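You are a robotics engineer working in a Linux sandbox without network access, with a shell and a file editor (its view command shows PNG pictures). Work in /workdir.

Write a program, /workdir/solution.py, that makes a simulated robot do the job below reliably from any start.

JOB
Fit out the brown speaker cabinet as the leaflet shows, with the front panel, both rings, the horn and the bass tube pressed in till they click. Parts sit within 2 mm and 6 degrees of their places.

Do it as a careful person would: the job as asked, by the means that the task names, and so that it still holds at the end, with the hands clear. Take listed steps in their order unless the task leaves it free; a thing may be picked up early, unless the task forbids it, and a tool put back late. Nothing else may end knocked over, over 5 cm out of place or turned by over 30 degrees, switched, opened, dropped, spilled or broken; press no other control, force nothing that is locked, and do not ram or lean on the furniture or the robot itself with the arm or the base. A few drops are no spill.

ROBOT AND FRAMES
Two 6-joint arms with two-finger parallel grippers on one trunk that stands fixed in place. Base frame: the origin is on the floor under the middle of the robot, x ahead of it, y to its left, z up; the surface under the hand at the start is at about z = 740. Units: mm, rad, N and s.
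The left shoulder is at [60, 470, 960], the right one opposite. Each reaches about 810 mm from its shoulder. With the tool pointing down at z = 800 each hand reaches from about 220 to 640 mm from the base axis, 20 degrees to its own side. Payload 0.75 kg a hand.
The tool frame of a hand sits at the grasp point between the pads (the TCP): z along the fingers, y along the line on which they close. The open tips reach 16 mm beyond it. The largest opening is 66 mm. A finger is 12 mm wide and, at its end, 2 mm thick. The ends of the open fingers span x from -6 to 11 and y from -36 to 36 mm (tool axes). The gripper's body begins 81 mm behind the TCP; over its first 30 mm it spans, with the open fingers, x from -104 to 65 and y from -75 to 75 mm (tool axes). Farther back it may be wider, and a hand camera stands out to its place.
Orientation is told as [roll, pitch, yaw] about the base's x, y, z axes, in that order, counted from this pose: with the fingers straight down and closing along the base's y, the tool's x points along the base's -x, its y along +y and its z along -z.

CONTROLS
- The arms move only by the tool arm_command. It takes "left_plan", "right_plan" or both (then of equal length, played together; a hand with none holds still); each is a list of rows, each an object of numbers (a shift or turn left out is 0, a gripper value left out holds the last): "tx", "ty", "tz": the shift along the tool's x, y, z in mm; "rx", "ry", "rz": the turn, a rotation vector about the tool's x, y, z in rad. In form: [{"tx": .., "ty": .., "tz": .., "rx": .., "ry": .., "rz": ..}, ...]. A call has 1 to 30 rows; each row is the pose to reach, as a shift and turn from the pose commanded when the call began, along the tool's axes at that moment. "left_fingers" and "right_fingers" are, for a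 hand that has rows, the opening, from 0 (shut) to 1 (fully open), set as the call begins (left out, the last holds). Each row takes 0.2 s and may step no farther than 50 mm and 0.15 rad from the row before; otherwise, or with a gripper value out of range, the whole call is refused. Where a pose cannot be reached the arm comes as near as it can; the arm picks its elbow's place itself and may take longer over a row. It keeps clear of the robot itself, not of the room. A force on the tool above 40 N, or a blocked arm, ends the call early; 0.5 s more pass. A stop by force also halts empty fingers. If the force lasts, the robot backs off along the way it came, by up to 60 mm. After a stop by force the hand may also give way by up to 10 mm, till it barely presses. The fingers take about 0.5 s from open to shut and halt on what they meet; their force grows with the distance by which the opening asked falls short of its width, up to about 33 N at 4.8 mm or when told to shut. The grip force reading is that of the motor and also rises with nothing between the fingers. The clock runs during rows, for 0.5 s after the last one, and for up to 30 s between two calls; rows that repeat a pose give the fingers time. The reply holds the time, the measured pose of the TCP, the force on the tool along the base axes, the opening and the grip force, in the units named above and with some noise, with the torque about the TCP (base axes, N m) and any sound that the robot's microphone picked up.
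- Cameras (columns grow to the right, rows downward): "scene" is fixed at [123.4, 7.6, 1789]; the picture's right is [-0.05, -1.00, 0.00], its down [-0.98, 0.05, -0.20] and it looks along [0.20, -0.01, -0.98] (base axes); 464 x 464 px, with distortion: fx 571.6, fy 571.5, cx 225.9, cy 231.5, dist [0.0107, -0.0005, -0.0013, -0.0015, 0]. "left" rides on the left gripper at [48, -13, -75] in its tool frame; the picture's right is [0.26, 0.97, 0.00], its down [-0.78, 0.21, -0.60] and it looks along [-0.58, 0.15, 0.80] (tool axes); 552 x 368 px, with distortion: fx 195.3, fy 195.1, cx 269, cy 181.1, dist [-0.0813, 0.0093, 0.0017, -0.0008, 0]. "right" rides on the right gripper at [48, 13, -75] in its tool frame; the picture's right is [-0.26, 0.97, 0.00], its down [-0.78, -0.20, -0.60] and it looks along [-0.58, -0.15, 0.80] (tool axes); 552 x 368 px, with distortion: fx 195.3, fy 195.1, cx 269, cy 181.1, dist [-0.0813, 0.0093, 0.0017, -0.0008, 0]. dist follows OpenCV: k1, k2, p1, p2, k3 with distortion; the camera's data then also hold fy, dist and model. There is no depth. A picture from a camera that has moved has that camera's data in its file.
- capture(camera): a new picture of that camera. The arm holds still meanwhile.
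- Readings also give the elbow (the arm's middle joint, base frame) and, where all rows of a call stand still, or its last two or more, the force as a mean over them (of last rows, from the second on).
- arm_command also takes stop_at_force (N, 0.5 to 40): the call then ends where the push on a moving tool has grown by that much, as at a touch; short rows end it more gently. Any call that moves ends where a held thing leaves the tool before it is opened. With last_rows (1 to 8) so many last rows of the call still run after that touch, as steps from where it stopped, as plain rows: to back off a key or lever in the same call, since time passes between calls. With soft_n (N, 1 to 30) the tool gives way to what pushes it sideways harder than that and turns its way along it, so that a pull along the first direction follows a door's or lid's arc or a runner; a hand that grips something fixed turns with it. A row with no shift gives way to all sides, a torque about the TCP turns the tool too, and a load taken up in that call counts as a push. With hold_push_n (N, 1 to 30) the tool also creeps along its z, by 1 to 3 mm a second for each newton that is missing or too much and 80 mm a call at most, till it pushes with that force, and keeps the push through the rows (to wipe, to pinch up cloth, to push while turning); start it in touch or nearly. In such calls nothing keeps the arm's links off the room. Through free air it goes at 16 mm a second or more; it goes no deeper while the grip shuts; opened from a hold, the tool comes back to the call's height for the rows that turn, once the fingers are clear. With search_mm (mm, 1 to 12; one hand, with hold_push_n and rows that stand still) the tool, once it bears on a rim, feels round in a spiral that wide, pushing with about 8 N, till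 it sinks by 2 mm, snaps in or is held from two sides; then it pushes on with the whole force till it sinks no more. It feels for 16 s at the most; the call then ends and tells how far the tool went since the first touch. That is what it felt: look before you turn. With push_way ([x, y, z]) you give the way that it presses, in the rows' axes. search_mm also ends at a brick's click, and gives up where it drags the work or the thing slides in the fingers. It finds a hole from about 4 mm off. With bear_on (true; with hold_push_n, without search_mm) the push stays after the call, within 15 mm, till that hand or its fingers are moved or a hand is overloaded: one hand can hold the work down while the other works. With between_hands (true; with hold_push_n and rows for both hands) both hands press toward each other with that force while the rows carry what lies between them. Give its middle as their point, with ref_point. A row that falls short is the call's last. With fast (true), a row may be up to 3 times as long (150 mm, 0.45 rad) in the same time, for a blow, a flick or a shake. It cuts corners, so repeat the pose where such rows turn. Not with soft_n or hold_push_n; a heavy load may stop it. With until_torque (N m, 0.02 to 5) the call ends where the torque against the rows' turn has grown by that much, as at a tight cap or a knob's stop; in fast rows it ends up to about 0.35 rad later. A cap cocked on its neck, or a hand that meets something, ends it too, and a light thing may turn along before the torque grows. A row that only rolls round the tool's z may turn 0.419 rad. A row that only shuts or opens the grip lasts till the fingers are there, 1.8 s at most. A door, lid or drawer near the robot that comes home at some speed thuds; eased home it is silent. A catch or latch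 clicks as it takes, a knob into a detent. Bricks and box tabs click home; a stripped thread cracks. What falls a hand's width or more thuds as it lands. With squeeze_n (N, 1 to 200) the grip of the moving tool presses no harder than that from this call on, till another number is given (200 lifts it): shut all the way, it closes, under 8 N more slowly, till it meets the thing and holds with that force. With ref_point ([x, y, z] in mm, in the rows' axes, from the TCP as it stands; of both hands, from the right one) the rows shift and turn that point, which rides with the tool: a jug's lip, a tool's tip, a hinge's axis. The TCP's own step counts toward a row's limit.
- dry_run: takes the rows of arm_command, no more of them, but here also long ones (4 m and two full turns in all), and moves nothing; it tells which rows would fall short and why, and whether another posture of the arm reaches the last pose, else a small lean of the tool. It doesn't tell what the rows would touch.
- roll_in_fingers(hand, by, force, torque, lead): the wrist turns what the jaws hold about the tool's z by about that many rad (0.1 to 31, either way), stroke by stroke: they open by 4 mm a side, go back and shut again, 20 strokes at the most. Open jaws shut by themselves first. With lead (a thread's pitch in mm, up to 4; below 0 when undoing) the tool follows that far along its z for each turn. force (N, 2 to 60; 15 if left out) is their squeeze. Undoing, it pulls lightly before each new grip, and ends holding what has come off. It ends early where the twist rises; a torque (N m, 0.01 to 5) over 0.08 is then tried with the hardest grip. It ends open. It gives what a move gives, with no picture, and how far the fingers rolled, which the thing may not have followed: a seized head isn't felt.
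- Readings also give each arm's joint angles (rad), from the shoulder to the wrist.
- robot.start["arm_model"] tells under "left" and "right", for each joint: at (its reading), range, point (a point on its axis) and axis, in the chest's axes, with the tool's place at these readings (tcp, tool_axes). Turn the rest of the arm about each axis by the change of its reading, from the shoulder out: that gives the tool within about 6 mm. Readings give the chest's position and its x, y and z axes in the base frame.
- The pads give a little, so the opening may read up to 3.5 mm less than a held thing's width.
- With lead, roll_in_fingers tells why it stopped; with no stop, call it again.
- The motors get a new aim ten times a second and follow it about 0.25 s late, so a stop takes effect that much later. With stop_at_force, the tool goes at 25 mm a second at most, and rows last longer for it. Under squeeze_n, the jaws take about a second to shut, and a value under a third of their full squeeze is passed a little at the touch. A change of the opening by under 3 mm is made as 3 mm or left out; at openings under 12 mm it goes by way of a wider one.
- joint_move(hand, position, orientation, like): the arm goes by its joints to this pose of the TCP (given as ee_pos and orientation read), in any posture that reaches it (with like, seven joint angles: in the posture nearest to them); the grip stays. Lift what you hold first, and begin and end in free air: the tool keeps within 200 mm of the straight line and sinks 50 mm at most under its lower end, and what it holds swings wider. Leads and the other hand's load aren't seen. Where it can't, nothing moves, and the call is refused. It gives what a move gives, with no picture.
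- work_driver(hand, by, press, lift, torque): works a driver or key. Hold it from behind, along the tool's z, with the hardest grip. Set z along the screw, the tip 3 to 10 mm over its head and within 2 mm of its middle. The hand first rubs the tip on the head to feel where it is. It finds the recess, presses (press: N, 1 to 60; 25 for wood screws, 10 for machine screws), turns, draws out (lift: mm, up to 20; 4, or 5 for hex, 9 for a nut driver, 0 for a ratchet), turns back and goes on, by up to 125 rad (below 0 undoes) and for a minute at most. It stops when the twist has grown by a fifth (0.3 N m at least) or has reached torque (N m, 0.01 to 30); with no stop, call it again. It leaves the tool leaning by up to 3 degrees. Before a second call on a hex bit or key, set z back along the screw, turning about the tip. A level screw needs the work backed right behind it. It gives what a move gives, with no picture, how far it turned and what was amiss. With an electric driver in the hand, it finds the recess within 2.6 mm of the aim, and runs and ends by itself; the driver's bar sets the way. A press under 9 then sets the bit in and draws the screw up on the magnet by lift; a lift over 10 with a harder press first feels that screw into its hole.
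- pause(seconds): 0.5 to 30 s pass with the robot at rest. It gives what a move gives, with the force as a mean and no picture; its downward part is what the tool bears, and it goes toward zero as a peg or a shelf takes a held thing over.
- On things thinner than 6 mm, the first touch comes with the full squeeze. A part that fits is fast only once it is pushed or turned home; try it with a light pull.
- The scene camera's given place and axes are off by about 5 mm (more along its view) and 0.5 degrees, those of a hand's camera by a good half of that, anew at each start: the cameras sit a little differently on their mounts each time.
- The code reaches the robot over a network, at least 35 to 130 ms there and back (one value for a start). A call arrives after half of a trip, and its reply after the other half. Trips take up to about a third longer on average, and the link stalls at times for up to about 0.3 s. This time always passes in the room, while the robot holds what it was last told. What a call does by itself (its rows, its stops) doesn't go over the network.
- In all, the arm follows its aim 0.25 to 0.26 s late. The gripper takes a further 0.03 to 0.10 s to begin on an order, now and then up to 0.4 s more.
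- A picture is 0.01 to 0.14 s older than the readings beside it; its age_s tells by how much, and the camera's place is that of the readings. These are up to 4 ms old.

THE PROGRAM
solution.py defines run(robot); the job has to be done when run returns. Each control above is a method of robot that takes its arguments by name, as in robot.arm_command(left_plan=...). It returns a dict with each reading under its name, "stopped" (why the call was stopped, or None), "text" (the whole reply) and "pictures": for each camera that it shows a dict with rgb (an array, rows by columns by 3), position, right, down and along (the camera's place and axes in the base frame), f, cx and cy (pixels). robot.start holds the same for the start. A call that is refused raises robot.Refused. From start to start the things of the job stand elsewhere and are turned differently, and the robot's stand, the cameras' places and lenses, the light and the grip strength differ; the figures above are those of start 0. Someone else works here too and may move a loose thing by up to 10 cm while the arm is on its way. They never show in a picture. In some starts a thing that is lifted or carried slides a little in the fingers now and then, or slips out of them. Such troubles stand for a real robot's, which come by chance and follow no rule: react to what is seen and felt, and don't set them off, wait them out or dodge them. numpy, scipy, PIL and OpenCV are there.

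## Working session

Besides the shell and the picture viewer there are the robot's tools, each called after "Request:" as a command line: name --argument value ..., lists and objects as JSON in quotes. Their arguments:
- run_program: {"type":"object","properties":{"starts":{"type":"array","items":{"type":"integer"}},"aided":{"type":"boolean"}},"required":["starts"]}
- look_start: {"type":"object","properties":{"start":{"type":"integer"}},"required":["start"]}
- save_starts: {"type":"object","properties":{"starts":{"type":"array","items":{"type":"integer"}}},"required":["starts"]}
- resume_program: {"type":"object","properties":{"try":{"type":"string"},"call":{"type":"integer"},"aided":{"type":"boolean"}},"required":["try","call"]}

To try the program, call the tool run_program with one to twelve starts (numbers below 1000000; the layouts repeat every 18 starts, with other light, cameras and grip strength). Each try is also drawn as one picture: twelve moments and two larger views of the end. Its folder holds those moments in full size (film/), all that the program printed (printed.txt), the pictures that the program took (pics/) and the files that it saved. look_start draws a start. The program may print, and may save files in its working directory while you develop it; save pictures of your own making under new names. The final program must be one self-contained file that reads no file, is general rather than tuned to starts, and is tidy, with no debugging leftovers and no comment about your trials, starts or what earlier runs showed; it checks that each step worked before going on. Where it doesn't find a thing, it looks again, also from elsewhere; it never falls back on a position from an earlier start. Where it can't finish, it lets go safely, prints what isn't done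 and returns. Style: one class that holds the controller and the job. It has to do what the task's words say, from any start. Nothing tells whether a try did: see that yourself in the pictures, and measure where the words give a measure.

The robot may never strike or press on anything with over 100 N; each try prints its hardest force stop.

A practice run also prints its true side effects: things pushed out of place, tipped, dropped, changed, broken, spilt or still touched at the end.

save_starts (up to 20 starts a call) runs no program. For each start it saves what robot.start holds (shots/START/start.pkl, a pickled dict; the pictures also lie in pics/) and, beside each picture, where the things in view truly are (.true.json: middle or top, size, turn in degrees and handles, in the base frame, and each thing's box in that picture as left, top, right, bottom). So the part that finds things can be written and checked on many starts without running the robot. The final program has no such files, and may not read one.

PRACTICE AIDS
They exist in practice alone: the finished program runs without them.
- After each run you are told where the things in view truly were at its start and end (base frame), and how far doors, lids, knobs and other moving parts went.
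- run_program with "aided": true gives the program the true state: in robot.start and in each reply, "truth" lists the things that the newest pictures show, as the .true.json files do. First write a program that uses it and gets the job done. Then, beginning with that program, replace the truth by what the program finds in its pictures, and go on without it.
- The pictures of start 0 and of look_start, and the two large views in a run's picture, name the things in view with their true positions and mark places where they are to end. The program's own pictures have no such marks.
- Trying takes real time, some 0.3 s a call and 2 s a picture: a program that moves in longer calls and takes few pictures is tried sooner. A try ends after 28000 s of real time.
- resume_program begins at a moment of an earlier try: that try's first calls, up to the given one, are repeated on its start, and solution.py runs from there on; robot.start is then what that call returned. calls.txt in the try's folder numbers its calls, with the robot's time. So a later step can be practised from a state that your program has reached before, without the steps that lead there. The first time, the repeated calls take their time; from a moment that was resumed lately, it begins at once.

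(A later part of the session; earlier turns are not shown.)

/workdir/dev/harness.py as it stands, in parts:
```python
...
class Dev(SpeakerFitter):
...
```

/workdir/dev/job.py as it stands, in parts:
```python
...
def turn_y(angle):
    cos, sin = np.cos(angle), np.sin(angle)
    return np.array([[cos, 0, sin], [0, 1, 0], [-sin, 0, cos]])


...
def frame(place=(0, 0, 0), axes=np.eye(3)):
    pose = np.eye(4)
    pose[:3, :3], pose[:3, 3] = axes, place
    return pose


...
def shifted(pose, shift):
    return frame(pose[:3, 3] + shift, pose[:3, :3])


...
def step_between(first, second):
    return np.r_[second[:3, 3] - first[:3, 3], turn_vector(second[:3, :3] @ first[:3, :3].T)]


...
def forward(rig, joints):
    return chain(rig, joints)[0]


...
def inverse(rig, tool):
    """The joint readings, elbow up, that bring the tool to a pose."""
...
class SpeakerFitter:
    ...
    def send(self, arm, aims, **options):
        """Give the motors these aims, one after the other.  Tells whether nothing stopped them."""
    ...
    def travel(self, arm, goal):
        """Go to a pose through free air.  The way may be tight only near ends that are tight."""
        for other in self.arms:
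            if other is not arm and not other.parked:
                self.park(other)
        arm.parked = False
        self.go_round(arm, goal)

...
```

```bash
cd /workdir; cat src/40_motion.py src/50_sight.py
```

```text
# ---------------------------------------------------------------- the robot at work


class Trouble(Exception):
    """A step did not work."""


class SpeakerFitter:
    """Controls both arms and does the job with them."""

    def __init__(self, robot):
        self.robot = robot
        self.arms = [Record(hand=hand, nominal=make_rig(hand), rig=make_rig(hand), load=None, parked=False,
                            calibrated=False,
                            sag=np.zeros(6), play=JOINT_PLAY.copy(), view=make_view(robot.start["pictures"][hand], None),
                            friction_doubt=np.tile(np.diag([0.012, 0.003]) ** 2, (3, 1, 1)))
                     for hand in ("right", "left")]
        self.cabinet, self.leaflet = thing("cabinet"), thing("leaflet")
        self.things = [self.cabinet]
        self.edge, self.clicks = WORKPLACE[0][0], 0
        self.note(robot.start)

    # ------------------------------------------------------------ moving

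    def note(self, reply):
        """Take over a reply's readings.  The joint angles are rounded, so the TCP's place sharpens them."""
        self.reply = reply
        for arm in self.arms:
            joints = np.array(reply[arm.hand + "_joint angles"])[[0, 1, 3, 4, 5, 6]]
            axes = Rotation.from_euler("xyz", reply[arm.hand + "_orientation"]).as_matrix() @ STRAIGHT_DOWN
            miss = step_between(forward(arm.nominal, joints), frame(reply[arm.hand + "_ee_pos"], axes))
            weights = np.repeat([5e-3, 0.7], 3)
            slopes = jacobian(arm.nominal, joints) * weights[:, None]
            arm.joints = joints + np.linalg.solve(slopes.T @ slopes + np.eye(6), slopes.T @ (weights * miss))
            arm.force = np.array(reply[arm.hand + "_ft_force"])
            arm.opening = reply[arm.hand + "_width"]
            if arm.load:
                arm.load.pose = self.tool(arm) @ arm.grip

    def tool(self, arm):
        return forward(arm.rig, arm.joints)

    def take_control(self, arm):
        """Rows count from the commanded pose, which no reading tells, so command a known one."""
        arm.command = drawn_in(arm.nominal, shifted(forward(arm.nominal, arm.joints), 5 * Z), 0)
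        angles = Rotation.from_matrix(arm.command[:3, :3] @ STRAIGHT_DOWN).as_euler("xyz")
        try:
            self.note(self.robot.joint_move(hand=arm.hand, position=arm.command[:3, 3].tolist(),
                                            orientation=angles.tolist(), like=self.reply[arm.hand + "_joint angles"]))
        except self.robot.Refused:
            arm.command = forward(arm.nominal, arm.joints + arm.sag)
        arm.aim = inverse(arm.nominal, arm.command)
        arm.sag[:3] = (arm.aim - arm.joints)[:3]

    def send(self, arm, aims, **options):
        """Give the motors these aims, one after the other.  Tells whether nothing stopped them."""
        poses, last = [], arm.aim
        for aim in aims:
            step = step_between(forward(arm.nominal, last), forward(arm.nominal, aim))
            count = int(max(norm(step[:3]) / 42, norm(step[3:]) / 0.13)) + 1
            poses += [forward(arm.nominal, between) for between in np.linspace(last, aim, count + 1)[1:]]
            last = aim
        for first in range(0, len(poses), 22):
            steps = [step_between(np.eye(4), inv(arm.command) @ pose) for pose in poses[first:first + 22]]
            rows = [dict(zip(("tx", "ty", "tz", "rx", "ry", "rz"), step.tolist())) for step in steps]
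            self.note(self.robot.arm_command(**{arm.hand + "_plan": rows}, **options))
            self.clicks += "click" in self.reply["text"]
            arm.command = forward(arm.nominal, arm.joints) if self.reply["stopped"] else poses[first + len(rows) - 1]
            arm.aim = inverse(arm.nominal, arm.command)
            if "out of reach" in self.reply["text"]:
                self.take_control(arm)
                return False
            if self.reply["stopped"]:
                return False
        return True

    def learn_friction(self, arm, wanted, ways, travelled):
        """Correct each big joint's sag and play by how far it fell short in free air."""
        for joint in np.nonzero(ways[:3])[0]:
            doubt = arm.friction_doubt[joint] + np.diag([0.02 * travelled + 4e-4, 2e-4]) ** 2
            share = np.array([1, ways[joint]])
            gain = doubt @ share / (share @ doubt @ share + 0.0016**2)
            change = gain * np.clip((wanted - arm.joints)[joint], -0.02, 0.02)
            arm.sag[joint] += change[0]
            arm.play[joint] = np.clip(arm.play[joint] + change[1], 0.002, 0.02)
            arm.friction_doubt[joint] = doubt - np.outer(gain, share @ doubt)

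    def follow(self, arm, path, **options):
        """Go along joint angles, aiming ahead by what gravity and friction hold back."""
        start, ways, aims = arm.joints, np.zeros(6), []
        for before, joints in zip([start, *path], path):
            ways = np.where(np.abs(joints - before) > 1e-5, np.sign(joints - before), ways)
            aims.append(joints + arm.sag + arm.play * ways)
        if not self.send(arm, aims + [aims[-1], aims[-1] - arm.play * ways * [1, 1, 1, 0, 0, 0]], **options):
            raise Trouble(f"the {arm.hand} arm was stopped on its way")
        self.learn_friction(arm, path[-1], ways, norm((path[-1] - start)[1:3]))

    def glide(self, arm, goal, pace=20, **options):
        self.follow(arm, straight_path(arm.rig, self.tool(arm), goal, pace), **options)

    def inch(self, arm, goal, point=(0, 0, 0), free=True):
        """One small move that puts a point of the tool where the goal has it.

        The wrist sticks and slips, so it moves only where it is well off; the big joints do the rest.
        """
        joints, point = arm.joints, np.array(point)
        change = inverse(arm.rig, goal) - joints
        change[3:] *= np.abs(change[3:]) > 0.013
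        levers = jacobian(arm.rig, joints, point)[:3, :3]
        change[:3] += np.linalg.solve(levers, carry(goal, point) - carry(forward(arm.rig, joints + change), point))
        change[:3] *= np.abs(change[:3]) * norm(levers, axis=0) > 0.2
        ways = np.sign(change)
        aim = arm.joints + change + arm.sag + arm.play * ways
        aim[3:] = np.where(ways[3:], aim[3:], arm.aim[3:])
        if self.send(arm, [aim]) and free:
            self.learn_friction(arm, joints + change, ways, 0)

    def settle(self, arm, goal, point=(0, 0, 0), tolerance=0.5):
        for _ in range(5):
            miss = step_between(self.tool(arm) @ frame(point), goal @ frame(point))
            if norm(miss[:3]) < tolerance and norm(miss[3:]) < 0.02:
                break
            self.inch(arm, goal, point)

    def set_fingers(self, arm, opening, squeeze=200):
        self.send(arm, [arm.aim], squeeze_n=squeeze, **{arm.hand + "_fingers": min(opening / FULL_OPENING, 1.0)})

    # ------------------------------------------------------------ keeping clear

    def room_for(self, points, ignore=()):
        """How far points stay from the table, the robot's stand, the leaflets and all things but those to ignore."""
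        room = min(points[:, 2].min() - TABLE, (points - STAND_CORNER)[:, ::2].max(1).min(), AMPLE)
        for other in self.things:
            if other.pose is not None and not any(other is ignored for ignored in ignore):
                room = min(room, gap(other.form, other.pose, points))
        return min(room, self.room_at_back(points))

    def room_at_back(self, points):
        """The leaflet and those of the next jobs stand in a row, with gaps only where a part lies."""
        if self.leaflet.pose is None:
            return AMPLE
        local = carry(inv(self.leaflet.pose), points)
        in_front = -carry(frame(axes=turn_y(-LEAFLET_LEAN)), local)[:, 0]
        for other in self.things:
            if other.pose is not None:
                depth, across, _ = carry(inv(self.leaflet.pose), other.pose[:3, 3])
                if depth > -60 and abs(across) > LEAFLET_WIDTH / 2:
                    aside = local[:, 1] * np.sign(across)
                    aside = np.minimum(aside - LEAFLET_WIDTH / 2, abs(across) + other.form.radius + 42 - aside)
                    in_front = np.maximum(in_front, np.minimum(aside, LEAFLET_DEPTH - local[:, 0]))
        return in_front.min()

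    def room_in_flight(self, arm, tool):
        """The room around a hand and its load, with low things allowed for that nobody has looked at."""
        points = [carry(tool, points) for points in hand_points(round(arm.opening))]
        if arm.load:
            points.append(carry(tool @ arm.grip, arm.load.form.corners))
        points = np.vstack(points) + (not arm.calibrated) * 20 * (X - Z)
        return min(self.room_for(points, [arm.load]), points[:, 2].min() - TABLE - CLUTTER + AMPLE / 2)

    def routes(self, arm, goal):
        """Ways to the goal, the lowest first: each is a list of legs."""
        start, rig = self.tool(arm), arm.rig
        top = max(start[2, 3], goal[2, 3])
        for rise, draw_in in product((0, 20, 45, 80, 130), (0, 60, 140)):
            ends = [shifted(pose, (top + rise - pose[2, 3]) * Z) for pose in (start, goal)]
            ends = [drawn_in(rig, pose, draw_in) for pose in ends]
            yield [straight_path(rig, start, ends[0]), joint_path(rig, *ends), straight_path(rig, ends[1], goal)]

    def travel(self, arm, goal):
        """Go to a pose through free air.  The way may be tight only near ends that are tight."""
        for other in self.arms:
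            if other is not arm and not other.parked:
                self.park(other)
        arm.parked = False
        self.go_round(arm, goal)

    def go_round(self, arm, goal):
        ends = [(pose[:3, 3], self.room_in_flight(arm, pose) - 1.5) for pose in (self.tool(arm), goal)]
        for route in self.routes(arm, goal):
            path = sum(route, [])
            tools = (forward(arm.rig, joints) for joints in path)
            if all(self.room_in_flight(arm, tool) >= min(18, *(room + 0.15 * norm(tool[:3, 3] - place)
                                                               for place, room in ends)) for tool in tools):
                return self.follow(arm, path)
        raise Trouble(f"the {arm.hand} arm has no free way")

    def park(self, arm):
        """Bring a hand to its own side, out of the other's way and of the scene camera's view."""
        side = np.sign(arm.rig.shoulder[1])
        self.go_round(arm, frame([270, 590 * side, 980], turn_z(0.3 * side) @ STRAIGHT_DOWN))
        arm.parked = True

    # ------------------------------------------------------------ looking

    def snapshot(self, arm):
        return make_view(self.robot.capture(camera=arm.hand)["pictures"][arm.hand], np.eye(4))

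    def from_pose(self, arm, view, tool, opening):
        """A view as a hand's camera has it with the tool at this pose."""
        blockers = [(finger_shape(round(opening, 1), arm.hand), tool)]
        return Record(**{**vars(view), "camera": tool @ arm.rig.mount, "blockers": blockers,
                         "error": 0.3 if arm.calibrated else 3})

    def look(self, arm):
        return self.from_pose(arm, self.snapshot(arm), self.tool(arm), arm.opening)

    def others(self, item):
        return [(other.form, other.pose) for other in self.things if other is not item and other.pose is not None]

    def viewpoints(self, arm, point, distances, room, tilts=(0, 0.25, 0.5, 0.75)):
        """Free poses in reach from which a hand's camera sees a point, clear of the fingers."""
        outward = np.arctan2(*(point - arm.rig.shoulder)[1::-1])
        for away, tilt, lean, spin in product(distances, tilts, (0, -0.4, 0.4), (0, -0.6, 0.6, -1.2, 1.2)):
            axes = turn_z(outward) @ turn(lean * X) @ turn_y(-tilt) @ turn_z(spin) @ STRAIGHT_DOWN
            tool = frame(point - axes @ (arm.rig.mount[:3, 3] + away * unit(np.array([-0.2, 0, 1]))), axes)
            if joint_margin(arm.rig, inverse(arm.rig, tool)) > 0.08:
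                if self.room_in_flight(arm, shifted(tool, (room - 20) * (X / 2 - Z))) > 20:
                    yield tool

    def shown(self, arm, tool, points, item=None):
        """Which points the camera would see from a pose, past the fingers and all things but one."""
        view = self.from_pose(arm, arm.view, tool, arm.opening)
        return unhidden(view, points, self.others(item))

    # ------------------------------------------------------------ calibrating

    def first_sight(self, arm):
        """Look over the table from high up till cabinet and leaflet are found.  Gives the cabinet's pose and a shot."""
        side = np.sign(arm.rig.shoulder[1])
        for aside, x, spin in product((130, 10, 250), (340, 390), (-0.2, -0.6, 0.2)):
            pose = drawn_in(arm.rig, frame([x, aside * side, 1020], turn_z(spin * side) @ STRAIGHT_DOWN), 0)
            self.travel(arm, pose)
            shot = Record(joints=arm.joints, view=self.snapshot(arm))
            view = self.from_pose(arm, shot.view, self.tool(arm), arm.opening)
            if self.leaflet.pose is None:
                found = search(view, self.leaflet.form, frame(), ((400, 900), WORKPLACE[1]), headings=0.25)
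                self.leaflet.pose = levelled(found[0].pose) if found and found[0].quality > 0.62 else None
            found = search(view, self.cabinet.form, frame(), WORKPLACE)
            if found and found[0].quality > 0.58 and self.leaflet.pose is not None:
                return levelled(found[0].pose), shot
        raise Trouble(f"the {arm.hand} camera finds no cabinet with its leaflet")

    def calibrate(self, arm):
        """Find an arm's errors from views of the cabinet and the fingertips.  Gives those views."""
        first = not any(other.calibrated for other in self.arms)
        cabinet, shot = self.first_sight(arm)
        if first or norm((cabinet - self.cabinet.pose)[:3, 3]) > 45:
            self.cabinet.pose = cabinet
        rim = carry(cabinet, spots((-116, 116), (-38, 38), RIM + 1, (9, 3)))
        poses = [pose for pose in self.viewpoints(arm, rim.mean(0), (170, 220, 280, 350, 430), 30)
                 if self.shown(arm, pose, rim, self.cabinet).mean() > 0.8]
        shots = [shot]
        for pose in most_telling(arm.hand, poses, cabinet, 6):
            self.travel(arm, pose)
            shots.append(Record(joints=arm.joints, view=self.snapshot(arm)))
        rig, cabinet, agreeing = solve_calibration(arm.hand, shots, arm.opening, cabinet)
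        if agreeing < 6:
            raise Trouble(f"the {arm.hand} camera's views of the cabinet don't agree")

        def views():
            return [self.from_pose(arm, shot.view, forward(rig, shot.joints), arm.opening) for shot in shots]

        arm.rig, arm.calibrated = rig, True
        leaflet = find_in_all(views(), self.leaflet.form, self.leaflet.pose, spread([20, 20, 1], [0.3, 0.3, 3]),
                              [(self.cabinet.form, cabinet)])
        if first:
            self.leaflet.pose = levelled(leaflet.pose)
        else:
            # Both arms must agree on where things are: by the cabinet, unless the leaflet shows that it was moved.
            move, by_leaflet = levelled(self.cabinet.pose) @ inv(cabinet), self.leaflet.pose @ inv(levelled(leaflet.pose))
            if leaflet.quality > 0.6 and norm(((move - by_leaflet) @ cabinet)[:3, 3]) > 12:
                move = by_leaflet
            rig.shoulder, cabinet = carry(move, rig.shoulder), move @ cabinet
            rig.offsets[0] += heading(move) * rig.mirror[0]
        self.cabinet.pose = cabinet
        return views()

    # ------------------------------------------------------------ finding things

    def sweep(self, arm, area, away=270):
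        """Views that together show as much of an area as this arm can see from near by."""
        cells = block(*(np.arange(*span, 30) for span in area), [TABLE + 20])
        depth, across, _ = carry(inv(self.leaflet.pose), cells).T
        cells = cells[(depth < np.where(np.abs(across) > LEAFLET_WIDTH / 2, LEAFLET_DEPTH, 0)) & (cells[:, 0] > self.edge)]
        aims = block(*(np.linspace(*span, int(np.ptp(span) / 130) + 3)[1:-1] for span in area), [TABLE])
        poses = [pose for aim in aims for pose in self.viewpoints(arm, aim, [away], 30, (0, 0.35))]
        shown = []
        for pose in poses:
            rays = cells - carry(pose, arm.rig.mount[:3, 3])
            shown.append(self.shown(arm, pose, cells) & (norm(rays, axis=1) < 1.5 * away) & (unit(rays)[:, 2] < -0.65))
        views, unseen = [], np.ones(len(cells), bool)
        while poses and len(views) < 4:
            best = np.argmax((shown & unseen).sum(1))
            if (shown[best] & unseen).mean() < 0.04:
                break
            unseen &= ~shown[best]
            self.travel(arm, poses[best])
            views.append(self.look(arm))
        return views

    def seek(self, item, views, area, witnesses=()):
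        """Search views for a thing, at places that no other thing takes.  Tells whether it was found."""
        others, tried, best = self.others(item), [], Record(quality=0.56, pose=None)
        taken = [footprint(other.form, other.pose) for other in self.things if other is not item
                 and other.pose is not None and {item.name, other.name} != {"brace", "stand"}]
        for view, rest in product(views, RESTS.get(item.name, [frame()])):
            for found in search(view, item.form, rest, area, others):
                middle = footprint(item.form, found.pose).mean(0).tolist()
                if (found.quality < 0.56 or any(cv2.pointPolygonTest(place, middle, True) > -5 for place in taken)
                        or any(norm(step_between(pose, found.pose) * np.repeat([1, 30], 3)) < 4 for pose in tried)):
                    continue
                tried.append(found.pose)
                found = find_in_all([*views, *witnesses], item.form, found.pose, resting_doubt(item, 2.5), others)
                if found.quality > best.quality:
                    best = Record(quality=found.quality, pose=found.pose, rest=rest)
        if best.pose is not None:
            item.pose, item.rest = levelled(best.pose, best.rest), best.rest
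        return best.pose is not None

    def find_again(self, item, last=None):
        """Search for a thing around where it was, then over the whole table, from ever other places."""
        areas = [] if last is None else [(around(last, 140), 220)]
        for area, away in [*areas, (WORKPLACE, 300), *((area, 170) for area, _ in areas), (WORKPLACE, 220)]:
            for arm in sorted(self.arms, key=lambda arm: abs(arm.rig.shoulder[1] - np.mean(area[1]))):
                if self.seek(item, self.sweep(arm, area, away), area):
                    return
        raise Trouble(f"the {item.name} can't be found")

    def survey(self):
        """Calibrate both arms and find everything that the job needs."""
        views, witnesses = [], []
        for arm in self.arms:
            self.take_control(arm)
        for arm in self.arms:
            witnesses += self.keep_trying(4, self.calibrate, arm)
            x, y = self.cabinet.pose[:2, 3]
            views += self.sweep(arm, ((x - 160, x + 210), sorted((y, y + 400 * np.sign(arm.rig.shoulder[1])))))
        names = ("panel", "rack", "foam", "board", "woofer", "woofer", "ring", "ring", "horn", "tweeter", "tube")
        items = [thing(name) for name in names]
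        self.things += items
        for item in [item for item in items if not self.seek(item, views, WORKPLACE, witnesses)]:
            self.find_again(item)
        rack = items[1]
        self.things = [item for item in self.things if item is not rack] + [thing("stand", rack.pose)]
        self.things += [thing("brace", rack.pose @ pose) for pose in IN_STAND]
        self.edge = table_edge(views + witnesses, min(item.pose[0, 3] for item in self.things))

    def sight(self, view, item, slack):
        """Refine the pose of a thing that rests on the table.  Tells whether it is there."""
        found = find(view, item.form, levelled(item.pose, item.rest), resting_doubt(item, slack), self.others(item))
        if found and found.quality > 0.5:
            item.pose = found.pose
        return bool(found and found.quality > 0.5)

    def review(self, arm, view, part):
        """Check the things around a part, for someone may have moved one."""
        for item in self.things:
            points = carry(item.pose, item.form.corners)
            if item is not part and norm(points - part.pose[:3, 3], axis=1).min() < 130:
                if unhidden(view, points, self.others(item)).mean() > 0.6 and not self.sight(view, item, 3):
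                    self.seek(item, [view], around(item.pose, 130))

    def sight_load(self, arm, view):
        """See how the part sits in the fingers."""
        part, tool = arm.load, self.tool(arm)
        doubt = spread([2, 0.5, 2], [1.5, 4, 1.5], tool[:3, :3])
        if not part.form.turns:
            doubt[3:] -= np.outer(part.pose[:3, 2], part.pose[:3, 2] @ doubt[3:])
        found = find(view, part.form, part.pose, doubt, self.others(part))
        if not found or found.quality < 0.45:
            raise Trouble(f"the {part.name} isn't seen in the fingers")
        part.pose, arm.grip = found.pose, inv(tool) @ found.pose
```

```bash
cd /workdir; cat src/60_plan.py src/70_handling.py src/80_job.py; cat dev/harness.py dev/cfg.py dev/build.sh
```

```text
    # ------------------------------------------------------------ planning

    def crowding(self, tool, opening, part):
        """How tight it is for the hand at a pose."""
        fingers, body = hand_points(round(opening))
        if self.room_for(carry(tool, fingers[fingers[:, 2] > 12]), [part]) < 0.5:
            return np.inf
        room = self.room_for(carry(tool, fingers[fingers[:, 2] <= 12]), [part])
        if room > 1:
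            room = min(room, self.room_for(carry(tool, body), [part]) / 2 - 1)
        return 4 / min(room, 8) if room > 1 else np.inf

    def best_hold(self, arm, part, pose, grasp, opening, rise=25, drops=(0,)):
        """The cheapest way for an arm to have a part at a pose in this grasp, or a drop above that pose."""
        best = Record(arm=arm, grasp=grasp, cost=np.inf)
        poses = alike(part.form, pose)
        strains = [strain(arm.rig, turned @ grasp.tool, rise) + grasp.cost for turned in poses]
        for k, drop in product(np.argsort(strains), drops):
            cost = strains[k] + 0.4 * drop
            if cost + 0.5 < best.cost:
                cost += self.crowding(shifted(poses[k] @ grasp.tool, drop * Z), opening, part)
                if cost < best.cost:
                    best.cost, best.pose, best.drop = cost, poses[k], drop
        return best

    def best_take(self, arm, part, pose, grasp):
        return self.best_hold(arm, part, pose, grasp, grasp.taking)

    def best_put(self, arm, part, pose, grasp):
        return self.best_hold(arm, part, pose, grasp, grasp.leaving)

    def best_seating(self, arm, part, pose, grasp):
        hold = self.best_hold(arm, part, pose, grasp, grasp.leaving, HALTS[part.name][0] + 15, DROPS.get(part.name, (0,)))
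        hold.cost *= 1.5
        return hold

    def holds(self, best, part, pose):
        """All arms and grasps that serve at a pose, the cheapest first."""
        holds = [best(arm, part, pose, grasp) for arm, grasp in product(self.arms, GRASPS[part.name])]
        return sorted((hold for hold in holds if hold.cost < np.inf), key=lambda hold: hold.cost)

    def best_pair(self, holds, best, part, pose, limit=np.inf):
        """Of these holds, the one that is cheapest if it has to serve at a second pose too: the cost and both."""
        pair = np.inf, None, None
        for hold in holds:
            if hold.cost + 0.7 < min(pair[0], limit):
                second = best(hold.arm, part, pose, hold.grasp)
                if hold.cost + second.cost < pair[0]:
                    pair = hold.cost + second.cost, hold, second
        return pair

    def free_spots(self, part, arms):
        """Poses in which a part can rest on the table between the arms, with their costs, the likeliest first."""
        free, corner = np.ones((600, 400), np.uint8), np.array([0, -600])
        free[:, :int(self.edge / 2) + 1] = 0
        for form, pose in [*self.others(part), (self.leaflet.form, self.leaflet.pose)]:
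            cv2.fillConvexPoly(free, ((footprint(form, pose) - corner) / 2).round().astype(np.int32), 0)
        room = 2 * cv2.distanceTransform(free, cv2.DIST_L2, 3)
        middle = np.clip(self.cabinet.pose[1, 3], -100, 0)
        places = block(np.arange(self.edge, self.leaflet.pose[0, 3], 8), middle + np.arange(-200, 220, 8), [TABLE])
        far = np.maximum(np.max([norm(places - arm.rig.shoulder, axis=1) for arm in arms], 0), 600) / 50
        spots, chance = [], np.random.default_rng(0)
        for rest, angle in product(RESTS.get(part.name, [frame()]), np.arange(0, 360, 15) * DEGREE):
            pose = frame(axes=turn_z(angle)) @ rest
            if carry(pose, part.form.corners)[:, 2].min() > 2:
                continue
            rim = footprint(part.form, pose)
            rim = np.vstack([rim, (rim + np.roll(rim, 1, 0)) / 2, rim / 2])
            columns, rows = ((places[:, None, :2] + rim - corner) / 2).round().astype(int).T
            spare = room[rows.clip(0, 599), columns.clip(0, 399)].min(0)
            spots += [(15 / min(spare[k], 25), far[k] + chance.exponential(1.5), pose, places[k], rest)
                      for k in np.nonzero(spare > 6)[0]]
        spots = sorted(spots, key=lambda spot: spot[0] + spot[1])[:600]
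        return [(cost, shifted(pose, place), rest) for cost, _, pose, place, rest in spots]

    def plan(self, part, seat):
        """The next carry for a part: to its seat, or to a spot from which an arm can bring it there."""
        arm = self.holder(part)
        takes = [Record(arm=arm, grasp=arm.grasp, cost=0)] if arm else self.holds(self.best_take, part, part.pose)
        cost, take, put = self.best_pair(takes, self.best_seating, part, self.cabinet.pose @ seat)
        best = Record(cost=cost, take=take, put=put, rest=None)
        if takes and cost > takes[0].cost + DETOUR:
            seatings = self.holds(self.best_seating, part, self.cabinet.pose @ seat)
            spots = self.free_spots(part, (takes[0].arm, seatings[0].arm)) if seatings else []
            for count, (cost, pose, rest) in enumerate(spots):
                if count > 60 and best.cost < np.inf:
                    break
                cost += DETOUR - 3
                cost += self.best_pair(seatings, self.best_take, part, pose, best.cost - cost - takes[0].cost)[0]
                if cost + takes[0].cost < best.cost:
                    first, take, put = self.best_pair(takes, self.best_put, part, pose, best.cost - cost)
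                    if cost + first < best.cost:
                        best = Record(cost=cost + first, take=take, put=put, rest=rest, spot=pose)
        return best



    # ------------------------------------------------------------ handling

    def holder(self, part):
        return next((arm for arm in self.arms if arm.load is part), None)

    def hover(self, arm, tool, rise):
        self.travel(arm, drawn_in(arm.rig, shifted(tool, rise * Z), 0))

    def rise(self, arm, by):
        self.glide(arm, drawn_in(arm.rig, shifted(self.tool(arm), by * Z), 0), 12)

    def spot(self, arm, item, slack):
        """Look at a thing that should be near by, and give the view.  If it has gone, find it and start anew."""
        view = self.look(arm)
        if not self.sight(view, item, slack):
            if not self.seek(item, [view], around(item.pose, 140)):
                self.find_again(item, item.pose)
            raise Trouble(f"the {item.name} wasn't where it had been seen")
        return view

    def lower(self, arm, goal, step, point=(0, 0, 0)):
        """Go down to a pose in small steps.  Gives how far above it the hand was held up."""
        def above():
            return (carry(self.tool(arm), np.array(point)) - carry(goal, np.array(point)))[2]

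        behind = 0
        while above() > 0.7 and behind < 6:
            height = max(above() - step, 0)
            self.inch(arm, shifted(goal, (height - behind) * Z), point, free=False)
            behind = behind + 2 if above() - height > 0.6 * min(step, above()) else 0
        return above()

    def press(self, arm, point, most):
        """Push straight down at a point of the tool, harder and harder, till it clicks.  Tells whether it did."""
        clicks = self.clicks
        for force in np.arange(8, most + 1, 6):
            levers = -jacobian(arm.rig, arm.joints, point)[2]
            aim = arm.joints + arm.sag + force * levers / JOINT_STIFFNESS + arm.play * np.tanh(levers / 100)
            if not self.send(arm, np.linspace(arm.aim, aim, 3)[[1, 2, 2]]) or self.clicks > clicks:
                break
        self.send(arm, np.linspace(arm.aim, arm.joints + arm.sag, 3)[1:])
        return self.clicks > clicks

    def pick(self, part, take):
        """Take a part off the table and see that it is in the fingers."""
        arm, grasp, turned = take.arm, take.grasp, inv(part.pose) @ take.pose

        def goal(height=0):
            return shifted(part.pose @ turned @ grasp.tool, height * Z)

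        self.hover(arm, goal(), 65)
        self.set_fingers(arm, grasp.taking)
        self.review(arm, self.spot(arm, part, 5), part)
        self.glide(arm, goal(20))
        self.spot(arm, part, 2)
        self.settle(arm, goal(16), FINGERTIP, 1)
        self.lower(arm, goal(), 6, FINGERTIP)
        self.settle(arm, goal(), FINGERTIP)
        self.set_fingers(arm, 0, grasp.squeeze)
        if not -5 < arm.opening - grasp.width < 2.5:
            self.set_fingers(arm, grasp.taking)
            raise Trouble(f"the fingers missed the {part.name}")
        off = step_between(inv(grasp.tool), inv(self.tool(arm)) @ part.pose @ turned)
        arm.load, arm.grasp, arm.grip = part, grasp, nudged(inv(grasp.tool), off * [1, 0, 1, 0, 1, 0])
        self.rise(arm, 25)
        self.sight_load(arm, self.look(arm))

    def let_go(self, arm):
        arm.load = None
        self.set_fingers(arm, arm.grasp.leaving)

    def set_down(self, part, plan):
        """Put the load on a free spot of the table."""
        arm = plan.put.arm
        self.hover(arm, plan.put.pose @ inv(arm.grip), 45)
        view = self.look(arm)
        self.sight_load(arm, view)
        self.review(arm, view, part)
        goal = plan.put.pose @ inv(arm.grip)
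        self.glide(arm, shifted(goal, 10 * Z))
        self.settle(arm, shifted(goal, 7 * Z), arm.grip[:3, 3], 1)
        self.lower(arm, shifted(goal, -3 * Z), 2.5, arm.grip[:3, 3])
        self.let_go(arm)
        part.pose, part.rest = plan.spot, plan.rest
        self.rise(arm, 45)
        self.spot(arm, part, 4)

    def line_up(self, arm, seat, height):
        """Hold the load so high over its seat, by what the camera sees of both."""
        for _ in range(4):
            self.settle(arm, shifted(self.cabinet.pose @ seat, height * Z) @ inv(arm.grip), arm.grip[:3, 3], 0.3)
            self.sight_load(arm, self.spot(arm, self.cabinet, 1.5))
            miss = step_between(arm.load.pose, shifted(self.cabinet.pose @ seat, height * Z))
            if norm(miss[:2]) < 0.5 and norm(miss[3:]) < 0.02:
                break

    def insert(self, part, put):
        """Bring the load down into its seat, press it home if it must click, and let go."""
        arm, seat, halts = put.arm, inv(self.cabinet.pose) @ put.pose, HALTS[part.name]

        def goal(height):
            return shifted(self.cabinet.pose @ seat, height * Z) @ inv(arm.grip)

        self.hover(arm, goal(halts[0]), 22)
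        self.sight_load(arm, self.spot(arm, self.cabinet, 5))
        self.glide(arm, goal(halts[0] + 3))
        for height, below in zip(halts, [*halts[1:], 0]):
            if height > put.drop:
                self.line_up(arm, seat, height)
                left = self.lower(arm, goal(max(below, put.drop)), 3, arm.grip[:3, 3])
        if part.name in CLICKING:
            part.clicked = self.press(arm, arm.grip[:3, 3], 32)
        self.let_go(arm)
        self.rise(arm, 35 + max(RIM - seat[2, 3] - part.form.high[2], 0))
        part.pose = self.cabinet.pose @ seat
        view = self.spot(arm, self.cabinet, 2)
        found = find(view, part.form, self.cabinet.pose @ seat, spread([1.5, 1.5, 3], [2, 2, 2 * (part.form.turns > 0)]), self.others(part))
        self.things = [item for item in self.things if item is not part]
        self.cabinet.form = merged((self.cabinet.form, frame()), (part.form, seat))
        return found

    # ------------------------------------------------------------ the job

    def keep_trying(self, count, action, *arguments):
        for left in reversed(range(count)):
            try:
                return action(*arguments)
            except Trouble as trouble:
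                if not left:
                    raise
                print(f"Trying again: {trouble}.")

    def carry_once(self, name, seat):
        """Bring a part of this name one carry nearer to its seat.  Tells whether it is in it."""
        parts = [item for item in self.things if item.name == name]
        plans = [(self.plan(part, seat), part) for part in parts if self.holder(part) or not any(map(self.holder, parts))]
        plan, part = min(plans, key=lambda pair: pair[0].cost)
        if plan.cost == np.inf:
            raise Trouble(f"no way is found to bring the {name} to its place")
        if not self.holder(part):
            self.pick(part, plan.take)
        if plan.rest is None:
            self.insert(part, plan.put)
        else:
            self.set_down(part, plan)
        return plan.rest is None

    def fit_part(self, name, u, z):
        for _ in range(4):
            if self.keep_trying(4, self.carry_once, name, frame((u, 0, z))):
                return
        raise Trouble(f"the {name} can't be brought to its place")

    def work(self):
        self.survey()
        for step in STEPS:
            self.fit_part(*step)
        for arm in self.arms:
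            self.park(arm)


def run(robot):
    SpeakerFitter(robot).work()
"""Development wrapper: logs, saves state for resume, saves annotated views."""
import os,sys,pickle,time,traceback,json
from dbg import *
import job
CFG=json.load(open('/workdir/tmp/cfg.json'))
KEY={'brown speaker cabinet':'cabinet','green crossover board':'board','foam block':'foam','cabinet brace':'brace','woofer':'woofer','tweeter':'tweeter','grey front panel':'panel','silver trim ring':'ring','red tweeter horn':'horn','black bass tube':'tube','brace stand':'stand'}
def f1(v): return '['+' '.join('%.1f'%x for x in v)+']'
def st(v): return f1(v[:3])+f1(np.array(v[3:])/DEGREE)
class Dev(SpeakerFitter):
    base=0; npic=0; depth=0
    def n(s): return s.base+len(s.robot.calls)
    def say(s,*a): print(f"{s.n():4d} {s.reply['clock']:5.0f}s",*a,flush=True)
    def save(s,tag):
        d={k:v for k,v in vars(s).items() if k not in('robot','base')}; d['reply']={k:v for k,v in d['reply'].items() if k!='pictures'}
        pickle.dump(d,open(f'state_{s.n()}.pkl','wb')); s.say('STATE',tag,'real %.0f cpu %.0f'%(time.time()-T0,time.process_time()))
    def snapshot(s,arm):
        r=s.robot.capture(camera=arm.hand); v=make_view(r['pictures'][arm.hand],np.eye(4)); v.n=s.n(); v.truth=r.get('truth'); s.npic+=1
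        np.save(f'v{v.n}.npy',r['pictures'][arm.hand]['rgb']); return v
    def look(s,arm):
        v=super().look(arm)
        pickle.dump(dict(hand=arm.hand,camera=v.camera,lens=v.lens,dist=v.distortion,tool=s.tool(arm),opening=arm.opening,joints=arm.joints,
            things=[(t.name,t.pose) for t in s.things],load=arm.load and arm.load.name,seated=getattr(s,'done',0),truth=v.truth),open(f'v{v.n}.pkl','wb')); return v
    def tru(s,view,item):
        if not getattr(view,'truth',None) or item.pose is None: return ''
        T=view.truth['things'] if isinstance(view.truth,dict) else view.truth
        c=[t for t in T if KEY.get(t['name'])==item.name]
        if not c: return ''
        t=min(c,key=lambda t:norm(np.subtract(t['centre'],item.pose[:3,3]))); return f"T{f1(t['centre'])} y{t['yaw']} t{t['tilt']} z{t['foot_top_z']}"
    def sight(s,view,item,slack):
        b=item.pose; ok=super().sight(view,item,slack); f=LAST[0]
        if not ok or not s.depth or norm((item.pose-b)[:3,3])>4: s.say('  sight',item.name,'' if ok else 'FAIL',f and 'q%.2f n%d'%(f.quality,f.count),st(step_between(b,item.pose)),s.tru(view,item))
        return ok
    def review(s,*a):
        s.depth+=1
        try: super().review(*a)
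        finally: s.depth-=1
    def sight_load(s,arm,view):
        b=arm.grip
        try: super().sight_load(arm,view)
        finally: f=LAST[0]; s.say('  load',f and 'q%.2f n%d'%(f.quality,f.count),'chg',st(step_between(b,arm.grip)),'w%.1f'%arm.opening,s.tru(view,arm.load))
    def seek(s,item,views,*a):
        ok=super().seek(item,views,*a); s.say('  seek',item.name,len(views),ok and f1([*item.pose[:2,3],heading(item.pose@inv(item.rest))/DEGREE])); return ok
    def calibrate(s,arm):
        r=super().calibrate(arm); s.say('calibrated',arm.hand,f1(s.cabinet.pose[:3,3]),f1(s.leaflet.pose[:3,3])); return r
    def plan(s,part,seat):
        t=time.process_time(); p=super().plan(part,seat)
        s.say('plan',part.name,'%.1f'%p.cost,*([p.take.arm.hand,'w%.0f'%p.take.grasp.width,'tilt %.0f'%(np.arccos(-(p.put.pose@p.put.grasp.tool)[2,2].clip(-1,1))/DEGREE),'drop',p.put.drop,'seat' if p.rest is None else 'relay '+f1(p.spot[:2,3])] if p.cost<np.inf else []),'(%.0fs)'%(time.process_time()-t)); return p
    def lower(s,arm,goal,step,point=(0,0,0)):
        n=s.n(); r=super().lower(arm,goal,step,point); s.say('  lower left %.1f'%r,'calls',s.n()-n,'miss',st(step_between(s.tool(arm)@frame(point),goal@frame(point))),'F',f1(arm.force)); return r
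    def press(s,arm,point,most):
        b=s.tool(arm)@frame(point); n=len(s.robot.calls); r=super().press(arm,point,most)
        s.say('  press',r,st(step_between(b,s.tool(arm)@frame(point))),' '.join(f1(c[2][arm.hand+'_ft_force'])+'z%.1f'%c[2][arm.hand+'_ee_pos'][2] for c in s.robot.calls[n:])); return r
    def set_fingers(s,arm,opening,*a):
        super().set_fingers(arm,opening,*a)
        if not opening: s.say('  shut w%.1f'%arm.opening,s.reply[arm.hand+'_gripper_force'])
    def insert(s,part,put):
        seat=inv(s.cabinet.pose)@put.pose; f=super().insert(part,put)
        s.say('  seated',f and 'q%.2f n%d '%(f.quality,f.count)+st(step_between(seat,inv(s.cabinet.pose)@f.pose)))
    def work(s):
        if not hasattr(s,'done'): s.survey(); s.done=0; s.say('edge',s.edge)
        while s.done<min(len(STEPS),CFG.get('until',99)):
            s.save(f'{s.done} {STEPS[s.done][0]}'); s.fit_part(*STEPS[s.done]); s.done+=1
        s.save('end')
        for arm in s.arms: s.park(arm)
LAST=[None]; _find=job.find
def find_(*a,**k): LAST[0]=_find(*a,**k); return LAST[0]
job.find=find_
def run(robot):
    global T0; T0=time.time(); spy=Spy(robot)
    if isinstance(CFG.get('state'),dict): CFG['state']=CFG['state'].get(os.getcwd().split('start')[-1].split('_')[0])
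    if CFG.get('state'):
        d=Dev.__new__(Dev); vars(d).update(pickle.load(open(CFG['state'],'rb'))); d.robot=spy; d.base=int(CFG['state'].split('_')[-1][:-4])
    else: d=Dev(spy)
    spy.base=d.base
    try: d.work()
    except Exception: traceback.print_exc(file=sys.stdout)
    pickle.dump(spy.calls,open('calls.pkl','wb')); d.say('pictures',d.npic,'real %.0f cpu %.0f'%(time.time()-T0,time.process_time()))
if CFG.get('exp'): exec(open(CFG['exp']).read())
"""cfg.py until [run:call ...] [exp.py]"""
import sys,json
c={'until':int(sys.argv[1]),'state':{a.split(':')[0].split('start')[1]:'/workdir/runs/%s/state_%s.pkl'%tuple(a.split(':')) for a in sys.argv[2:] if ':' in a}}
for a in sys.argv[2:]:
    if a.endswith('.py'): c['exp']='/workdir/'+a
json.dump(c,open('/workdir/tmp/cfg.json','w'))
#!/bin/sh
cd /workdir; cat src/[0-9]*.py > dev/job.py
```

```bash
cd /workdir; cat dev/dbg.py dev/show.py; cat tmp/e3.py; ls runs; ls start0 start0/pics
```

```text
import pickle,json,glob,time
from job import *
np.set_printoptions(precision=2,suppress=True,linewidth=200)
def campose(c): return frame(c['position'],Rotation.from_matrix(np.c_[c['right'],c['down'],c['along']]).as_matrix())
def toolof(r,h): return frame(r[h+'_ee_pos'],Rotation.from_euler('xyz',r[h+'_orientation']).as_matrix()@STRAIGHT_DOWN)
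def overlay(view,items,size=560,pad=14,whole=False):
    """items: (form,pose,others)"""
    D=[]
    for form,pose,others in items:
        e,p=features(view,form,pose,others); D.append(project(view,carry(pose,e[:,:3]))[0])
    A=np.vstack(D)
    if whole or not len(A): lo=np.zeros(2); hi=np.array(view.image.shape[1::-1])
    else: lo=A.min(0)-pad;hi=A.max(0)+pad
    sc=size/max(hi-lo); M=np.array([[sc,0,-lo[0]*sc],[0,sc,-lo[1]*sc]])
    im=cv2.warpAffine((255*np.clip(view.image[:,:,::-1]/235.,0,1)**.7).astype(np.uint8),M,(size,size),flags=cv2.INTER_CUBIC)
    for d,col in zip(D,[(0,255,0),(255,0,255),(255,255,0),(0,0,255),(0,160,255)]*9):
        for u in d: cv2.circle(im,tuple(np.round((u-lo)*sc*16).astype(int)),12,col,-1,cv2.LINE_AA,4)
    return im
def label(im,t): cv2.putText(im,t,(4,14),0,.45,(0,0,0),3); cv2.putText(im,t,(4,14),0,.45,(0,255,255),1); return im
def sheet(ims,cols,f='/workdir/tmp/a.png'):
    ims=list(ims)
    while len(ims)%cols: ims.append(np.zeros_like(ims[0]))
    cv2.imwrite(f,np.vstack([np.hstack(ims[i:i+cols]) for i in range(0,len(ims),cols)]))
def truth(s):
    T={}
    for c in('scene','left','right'):
        for t in json.load(open(f'/workdir/shots/{s}/pics/000_{c}.true.json'))['things']: T[(t['name'],tuple(t['centre']))]=t
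    return list(T.values())
def start(s): return pickle.load(open(f'/workdir/shots/{s}/start.pkl','rb'))
class Spy:
    """logs every call"""
    def __init__(s,robot): s._r=robot; s.start=robot.start; s.Refused=robot.Refused; s.calls=[]; s.base=0
    def __getattr__(s,name):
        def f(**kw):
            try: r=getattr(s._r,name)(**kw)
            except s.Refused as e: print('REFUSED',name,e); s.calls.append((name,kw,dict(text=str(e)))); raise
            s.calls.append((name,kw,{k:v for k,v in r.items() if k!='pictures'}))
            if name in('arm_command','joint_move'):
                x=[l for l in r['text'].split('\n') if not l.startswith(('left_','right_','clock','chest','left joints','right joints'))]
                if x or r['stopped']: print(f"[{len(s.calls)+s.base}]",r['stopped'] or '',' | '.join(x)[:300])
            return r
        return f
LYING=frame([0,0,13.6],turn_y(84*DEGREE))@frame([0,0,-22])
def true_things(T):
    """(name,pose) in my frames; board/tube heading ambiguous"""
    out=[]
    for t in T:
        n=t['name']; key={'brown speaker cabinet':'cabinet','green crossover board':'board','foam block':'foam','cabinet brace':'brace','woofer':'woofer','tweeter':'tweeter','grey front panel':'panel','silver trim ring':'ring','red tweeter horn':'horn','black bass tube':'tube','speaker leaflet':'leaflet','brace stand':'stand'}.get(n)
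        if not key: continue
        P=frame([*t['centre'][:2],740],turn_z((t['yaw']+90)*DEGREE))
        if key=='brace': P=shifted(P,5*Z)
        if key=='leaflet': P=P@frame([-64.6,0,0])
        if key=='tube': P=P@frame(axes=turn_z(np.pi))@LYING
        out.append((key,P))
    return out
def scene_view(s,pic=None):
    pic=pic or start(s)['pictures']['scene']; v=make_view(pic,campose(pic)); C=dict(true_things(truth(s)))['cabinet']
    f=find(v,FORMS['cabinet'],C,spread([9,9,5],[.3,.3,.7])); v.camera=C@inv(frame(f.pose[:3,3],turn_z(heading(f.pose))))@v.camera; return v

def layout(s,_c={}):
    """all true things of a layout, merged over the saved starts"""
    T={}
    for k in [k for k in list(range(18))+list(range(100,139)) if k%18==s%18]:
        for t in truth(k):
            if not any(n==t['name'] and norm(np.subtract(c,t['centre']))<5 for n,c in T): T[(t['name'],tuple(t['centre']))]=t
    return list(T.values())
from dbg import *
import sys
def load(run,n):
    d=pickle.load(open(f'/workdir/runs/{run}/v{n}.pkl','rb')); f,fy,cx,cy=d['lens']
    v=make_view(dict(rgb=np.load(f'/workdir/runs/{run}/v{n}.npy'),f=f,fy=fy,cx=cx,cy=cy,dist=d['dist']),d['camera']); v.blockers=[(finger_shape(round(d['opening'],1),d['hand']),d['tool'])]
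    cab=merged((FORMS['cabinet'],frame()),*[(FORMS[a],frame((u,0,z))) for a,u,z in STEPS[:d['seated']]])
    T=[Record(name=a,pose=p,form=cab if a=='cabinet' else FORMS[a]) for a,p in d['things'] if p is not None]
    held=min([t for t in T if t.name==d['load']],key=lambda t:norm((t.pose-d['tool'])[:3,3])) if d['load'] else None
    return Record(view=v,things=T,held=held,others=lambda t:[(o.form,o.pose) for o in T if o is not t],**{k:d[k] for k in('tool','opening','truth','hand','seated')})
def zoom(v,centre,r,size=500,items=()):
    c=project(v,centre)[0]; r=r*v.lens[0]/norm(centre-v.camera[:3,3]); lo=c-r; sc=size/(2*r)
    im=cv2.warpAffine((255*np.clip(v.image[:,:,::-1]/235.,0,1)**.65).astype(np.uint8),np.array([[sc,0,-lo[0]*sc],[0,sc,-lo[1]*sc]]),(size,size),flags=cv2.INTER_CUBIC)
    for (form,pose,others),col in zip(items,[(0,255,0),(255,0,255),(255,255,0)]*4):
        e,p=features(v,form,pose,others)
        for u in project(v,carry(pose,e[:,:3]))[0]: cv2.circle(im,tuple(np.round((u-lo)*sc*16).astype(int)),14,col,-1,cv2.LINE_AA,4)
    return im
if __name__=='__main__':
    ims=[]; R=float(os.environ.get('R',60)) if (os:=__import__('os')) else 0
    for a in sys.argv[1:]:
        if 'start' in a: run=a; continue
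        raw=a.endswith('r'); n=int(a.rstrip('r')); d=load(run,n); cab=d.things[0]
        items=[] if raw else [(t.form,t.pose,d.others(t)) for t in ([d.held] if d.held else [])+[cab]]
        ims.append(label(zoom(d.view,carry(d.tool,np.array([0,0,28.])),R,460,items),f'{run[4:]} {n}'))
    sheet(ims,min(len(ims),3)); print('drawn')
def work(s):
    arm=s.arms[0]; np.set_printoptions(precision=1,suppress=True)
    s.travel(arm,frame([420,-100,900],turn_y(-0.3)@STRAIGHT_DOWN)); a0=arm.joints+arm.sag; q0=arm.joints
    def out(tag):
        J=jacobian(arm.nominal,arm.joints); print('%-9s'%tag,' '.join('%5.1f'%v for v in (arm.joints-q0)*1e3),'|',-(arm.force@J[:3,:3])/1e3,'%.1f'%s.reply['clock'])
    def go(tag,d,**k): s.send(arm,[a0+np.array(d)*1e-3],**k); out(tag)
    for k in range(5): go('same',[0]*6)
    for k in range(10): go('tiny',[0,0.02*(k%2),0,0,0,0])
    for k in range(10): go('spin',[0,0,0,0,0,30*(k%2)])
    for k in range(16): go('0.5',[0,0.5*k,0,0,0,0])
    for k in range(10):
        P=forward(arm.nominal,a0+np.array([0,0,20*(-1)**k,0,0,0])*1e-3)
        s.note(s.robot.joint_move(hand='right',position=P[:3,3].tolist(),orientation=Rotation.from_matrix(P[:3,:3]@STRAIGHT_DOWN).as_euler('xyz').tolist(),like=s.reply['right_joint angles'])); out('jm')
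        arm.command=P; arm.aim=inverse(arm.nominal,P)
    for k in range(8): go('slow',[0,0,20*(-1)**k,0,0,0],stop_at_force=30)
    for k in range(6): s.note(s.robot.pause(seconds=1)); out('pause')
    print(s.robot.dry_run(right_plan=[dict(tz=3)])['text'])
Dev.work=work
002_start1
003_start0
004_start1
005_start1
006_start10
007_start1
008_start1
009_start1
010_start1
011_start1
012_start3
013_start2
014_start3
015_start3
016_start3
017_start22
017_start23
017_start24
017_start25
017_start26
017_start27
020_start36
020_start38
020_start40
020_start44
021_start40
022_start36
023_start40
024_start40
start0:
pics

start0/pics:
000_left.json
000_left.png
000_right.json
000_right.png
000_scene.json
000_scene.png
```

View /workdir/start0/pics/000_scene.png

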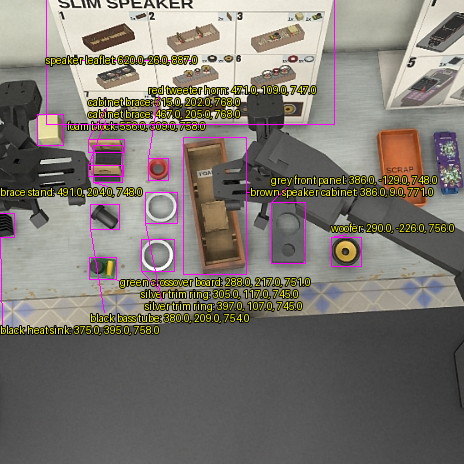

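```bash
cd /workdir; cat > tmp/e4.py <<'EOF'
def work(s):
    arm=s.arms[0]; np.set_printoptions(precision=1,suppress=True,linewidth=200)
    P0=frame([420,-100,900],turn_y(-0.3)@STRAIGHT_DOWN)
    s.travel(arm,P0); 
    def out(tag):
        e=(arm.aim-arm.joints)*1e3; print('%-9s'%tag,' '.join('%5.1f'%v for v in e),'|',step_between(arm.command,forward(arm.nominal,arm.joints))[:3],'%.1f'%s.reply['clock'])
    out('start')
    for n,d in ((20,0.1),(20,0.25),(20,0.5),(5,1),(1,5)):
        for k in range(7):
            C=arm.command; way=1 if (n,d) in((20,0.25),(5,1)) else -1
            s.send(arm,[inverse(arm.nominal,shifted(C,way*d*(i+1)*Z)) for i in range(n)]); out(f'{n}x{d}')
Dev.work=work
EOF
python3 dev/cfg.py 12 020_start40:64 tmp/e4.py; cat solution.py
```

```text
import sys; sys.path.insert(0,'/workdir/dev')
from harness import run
```

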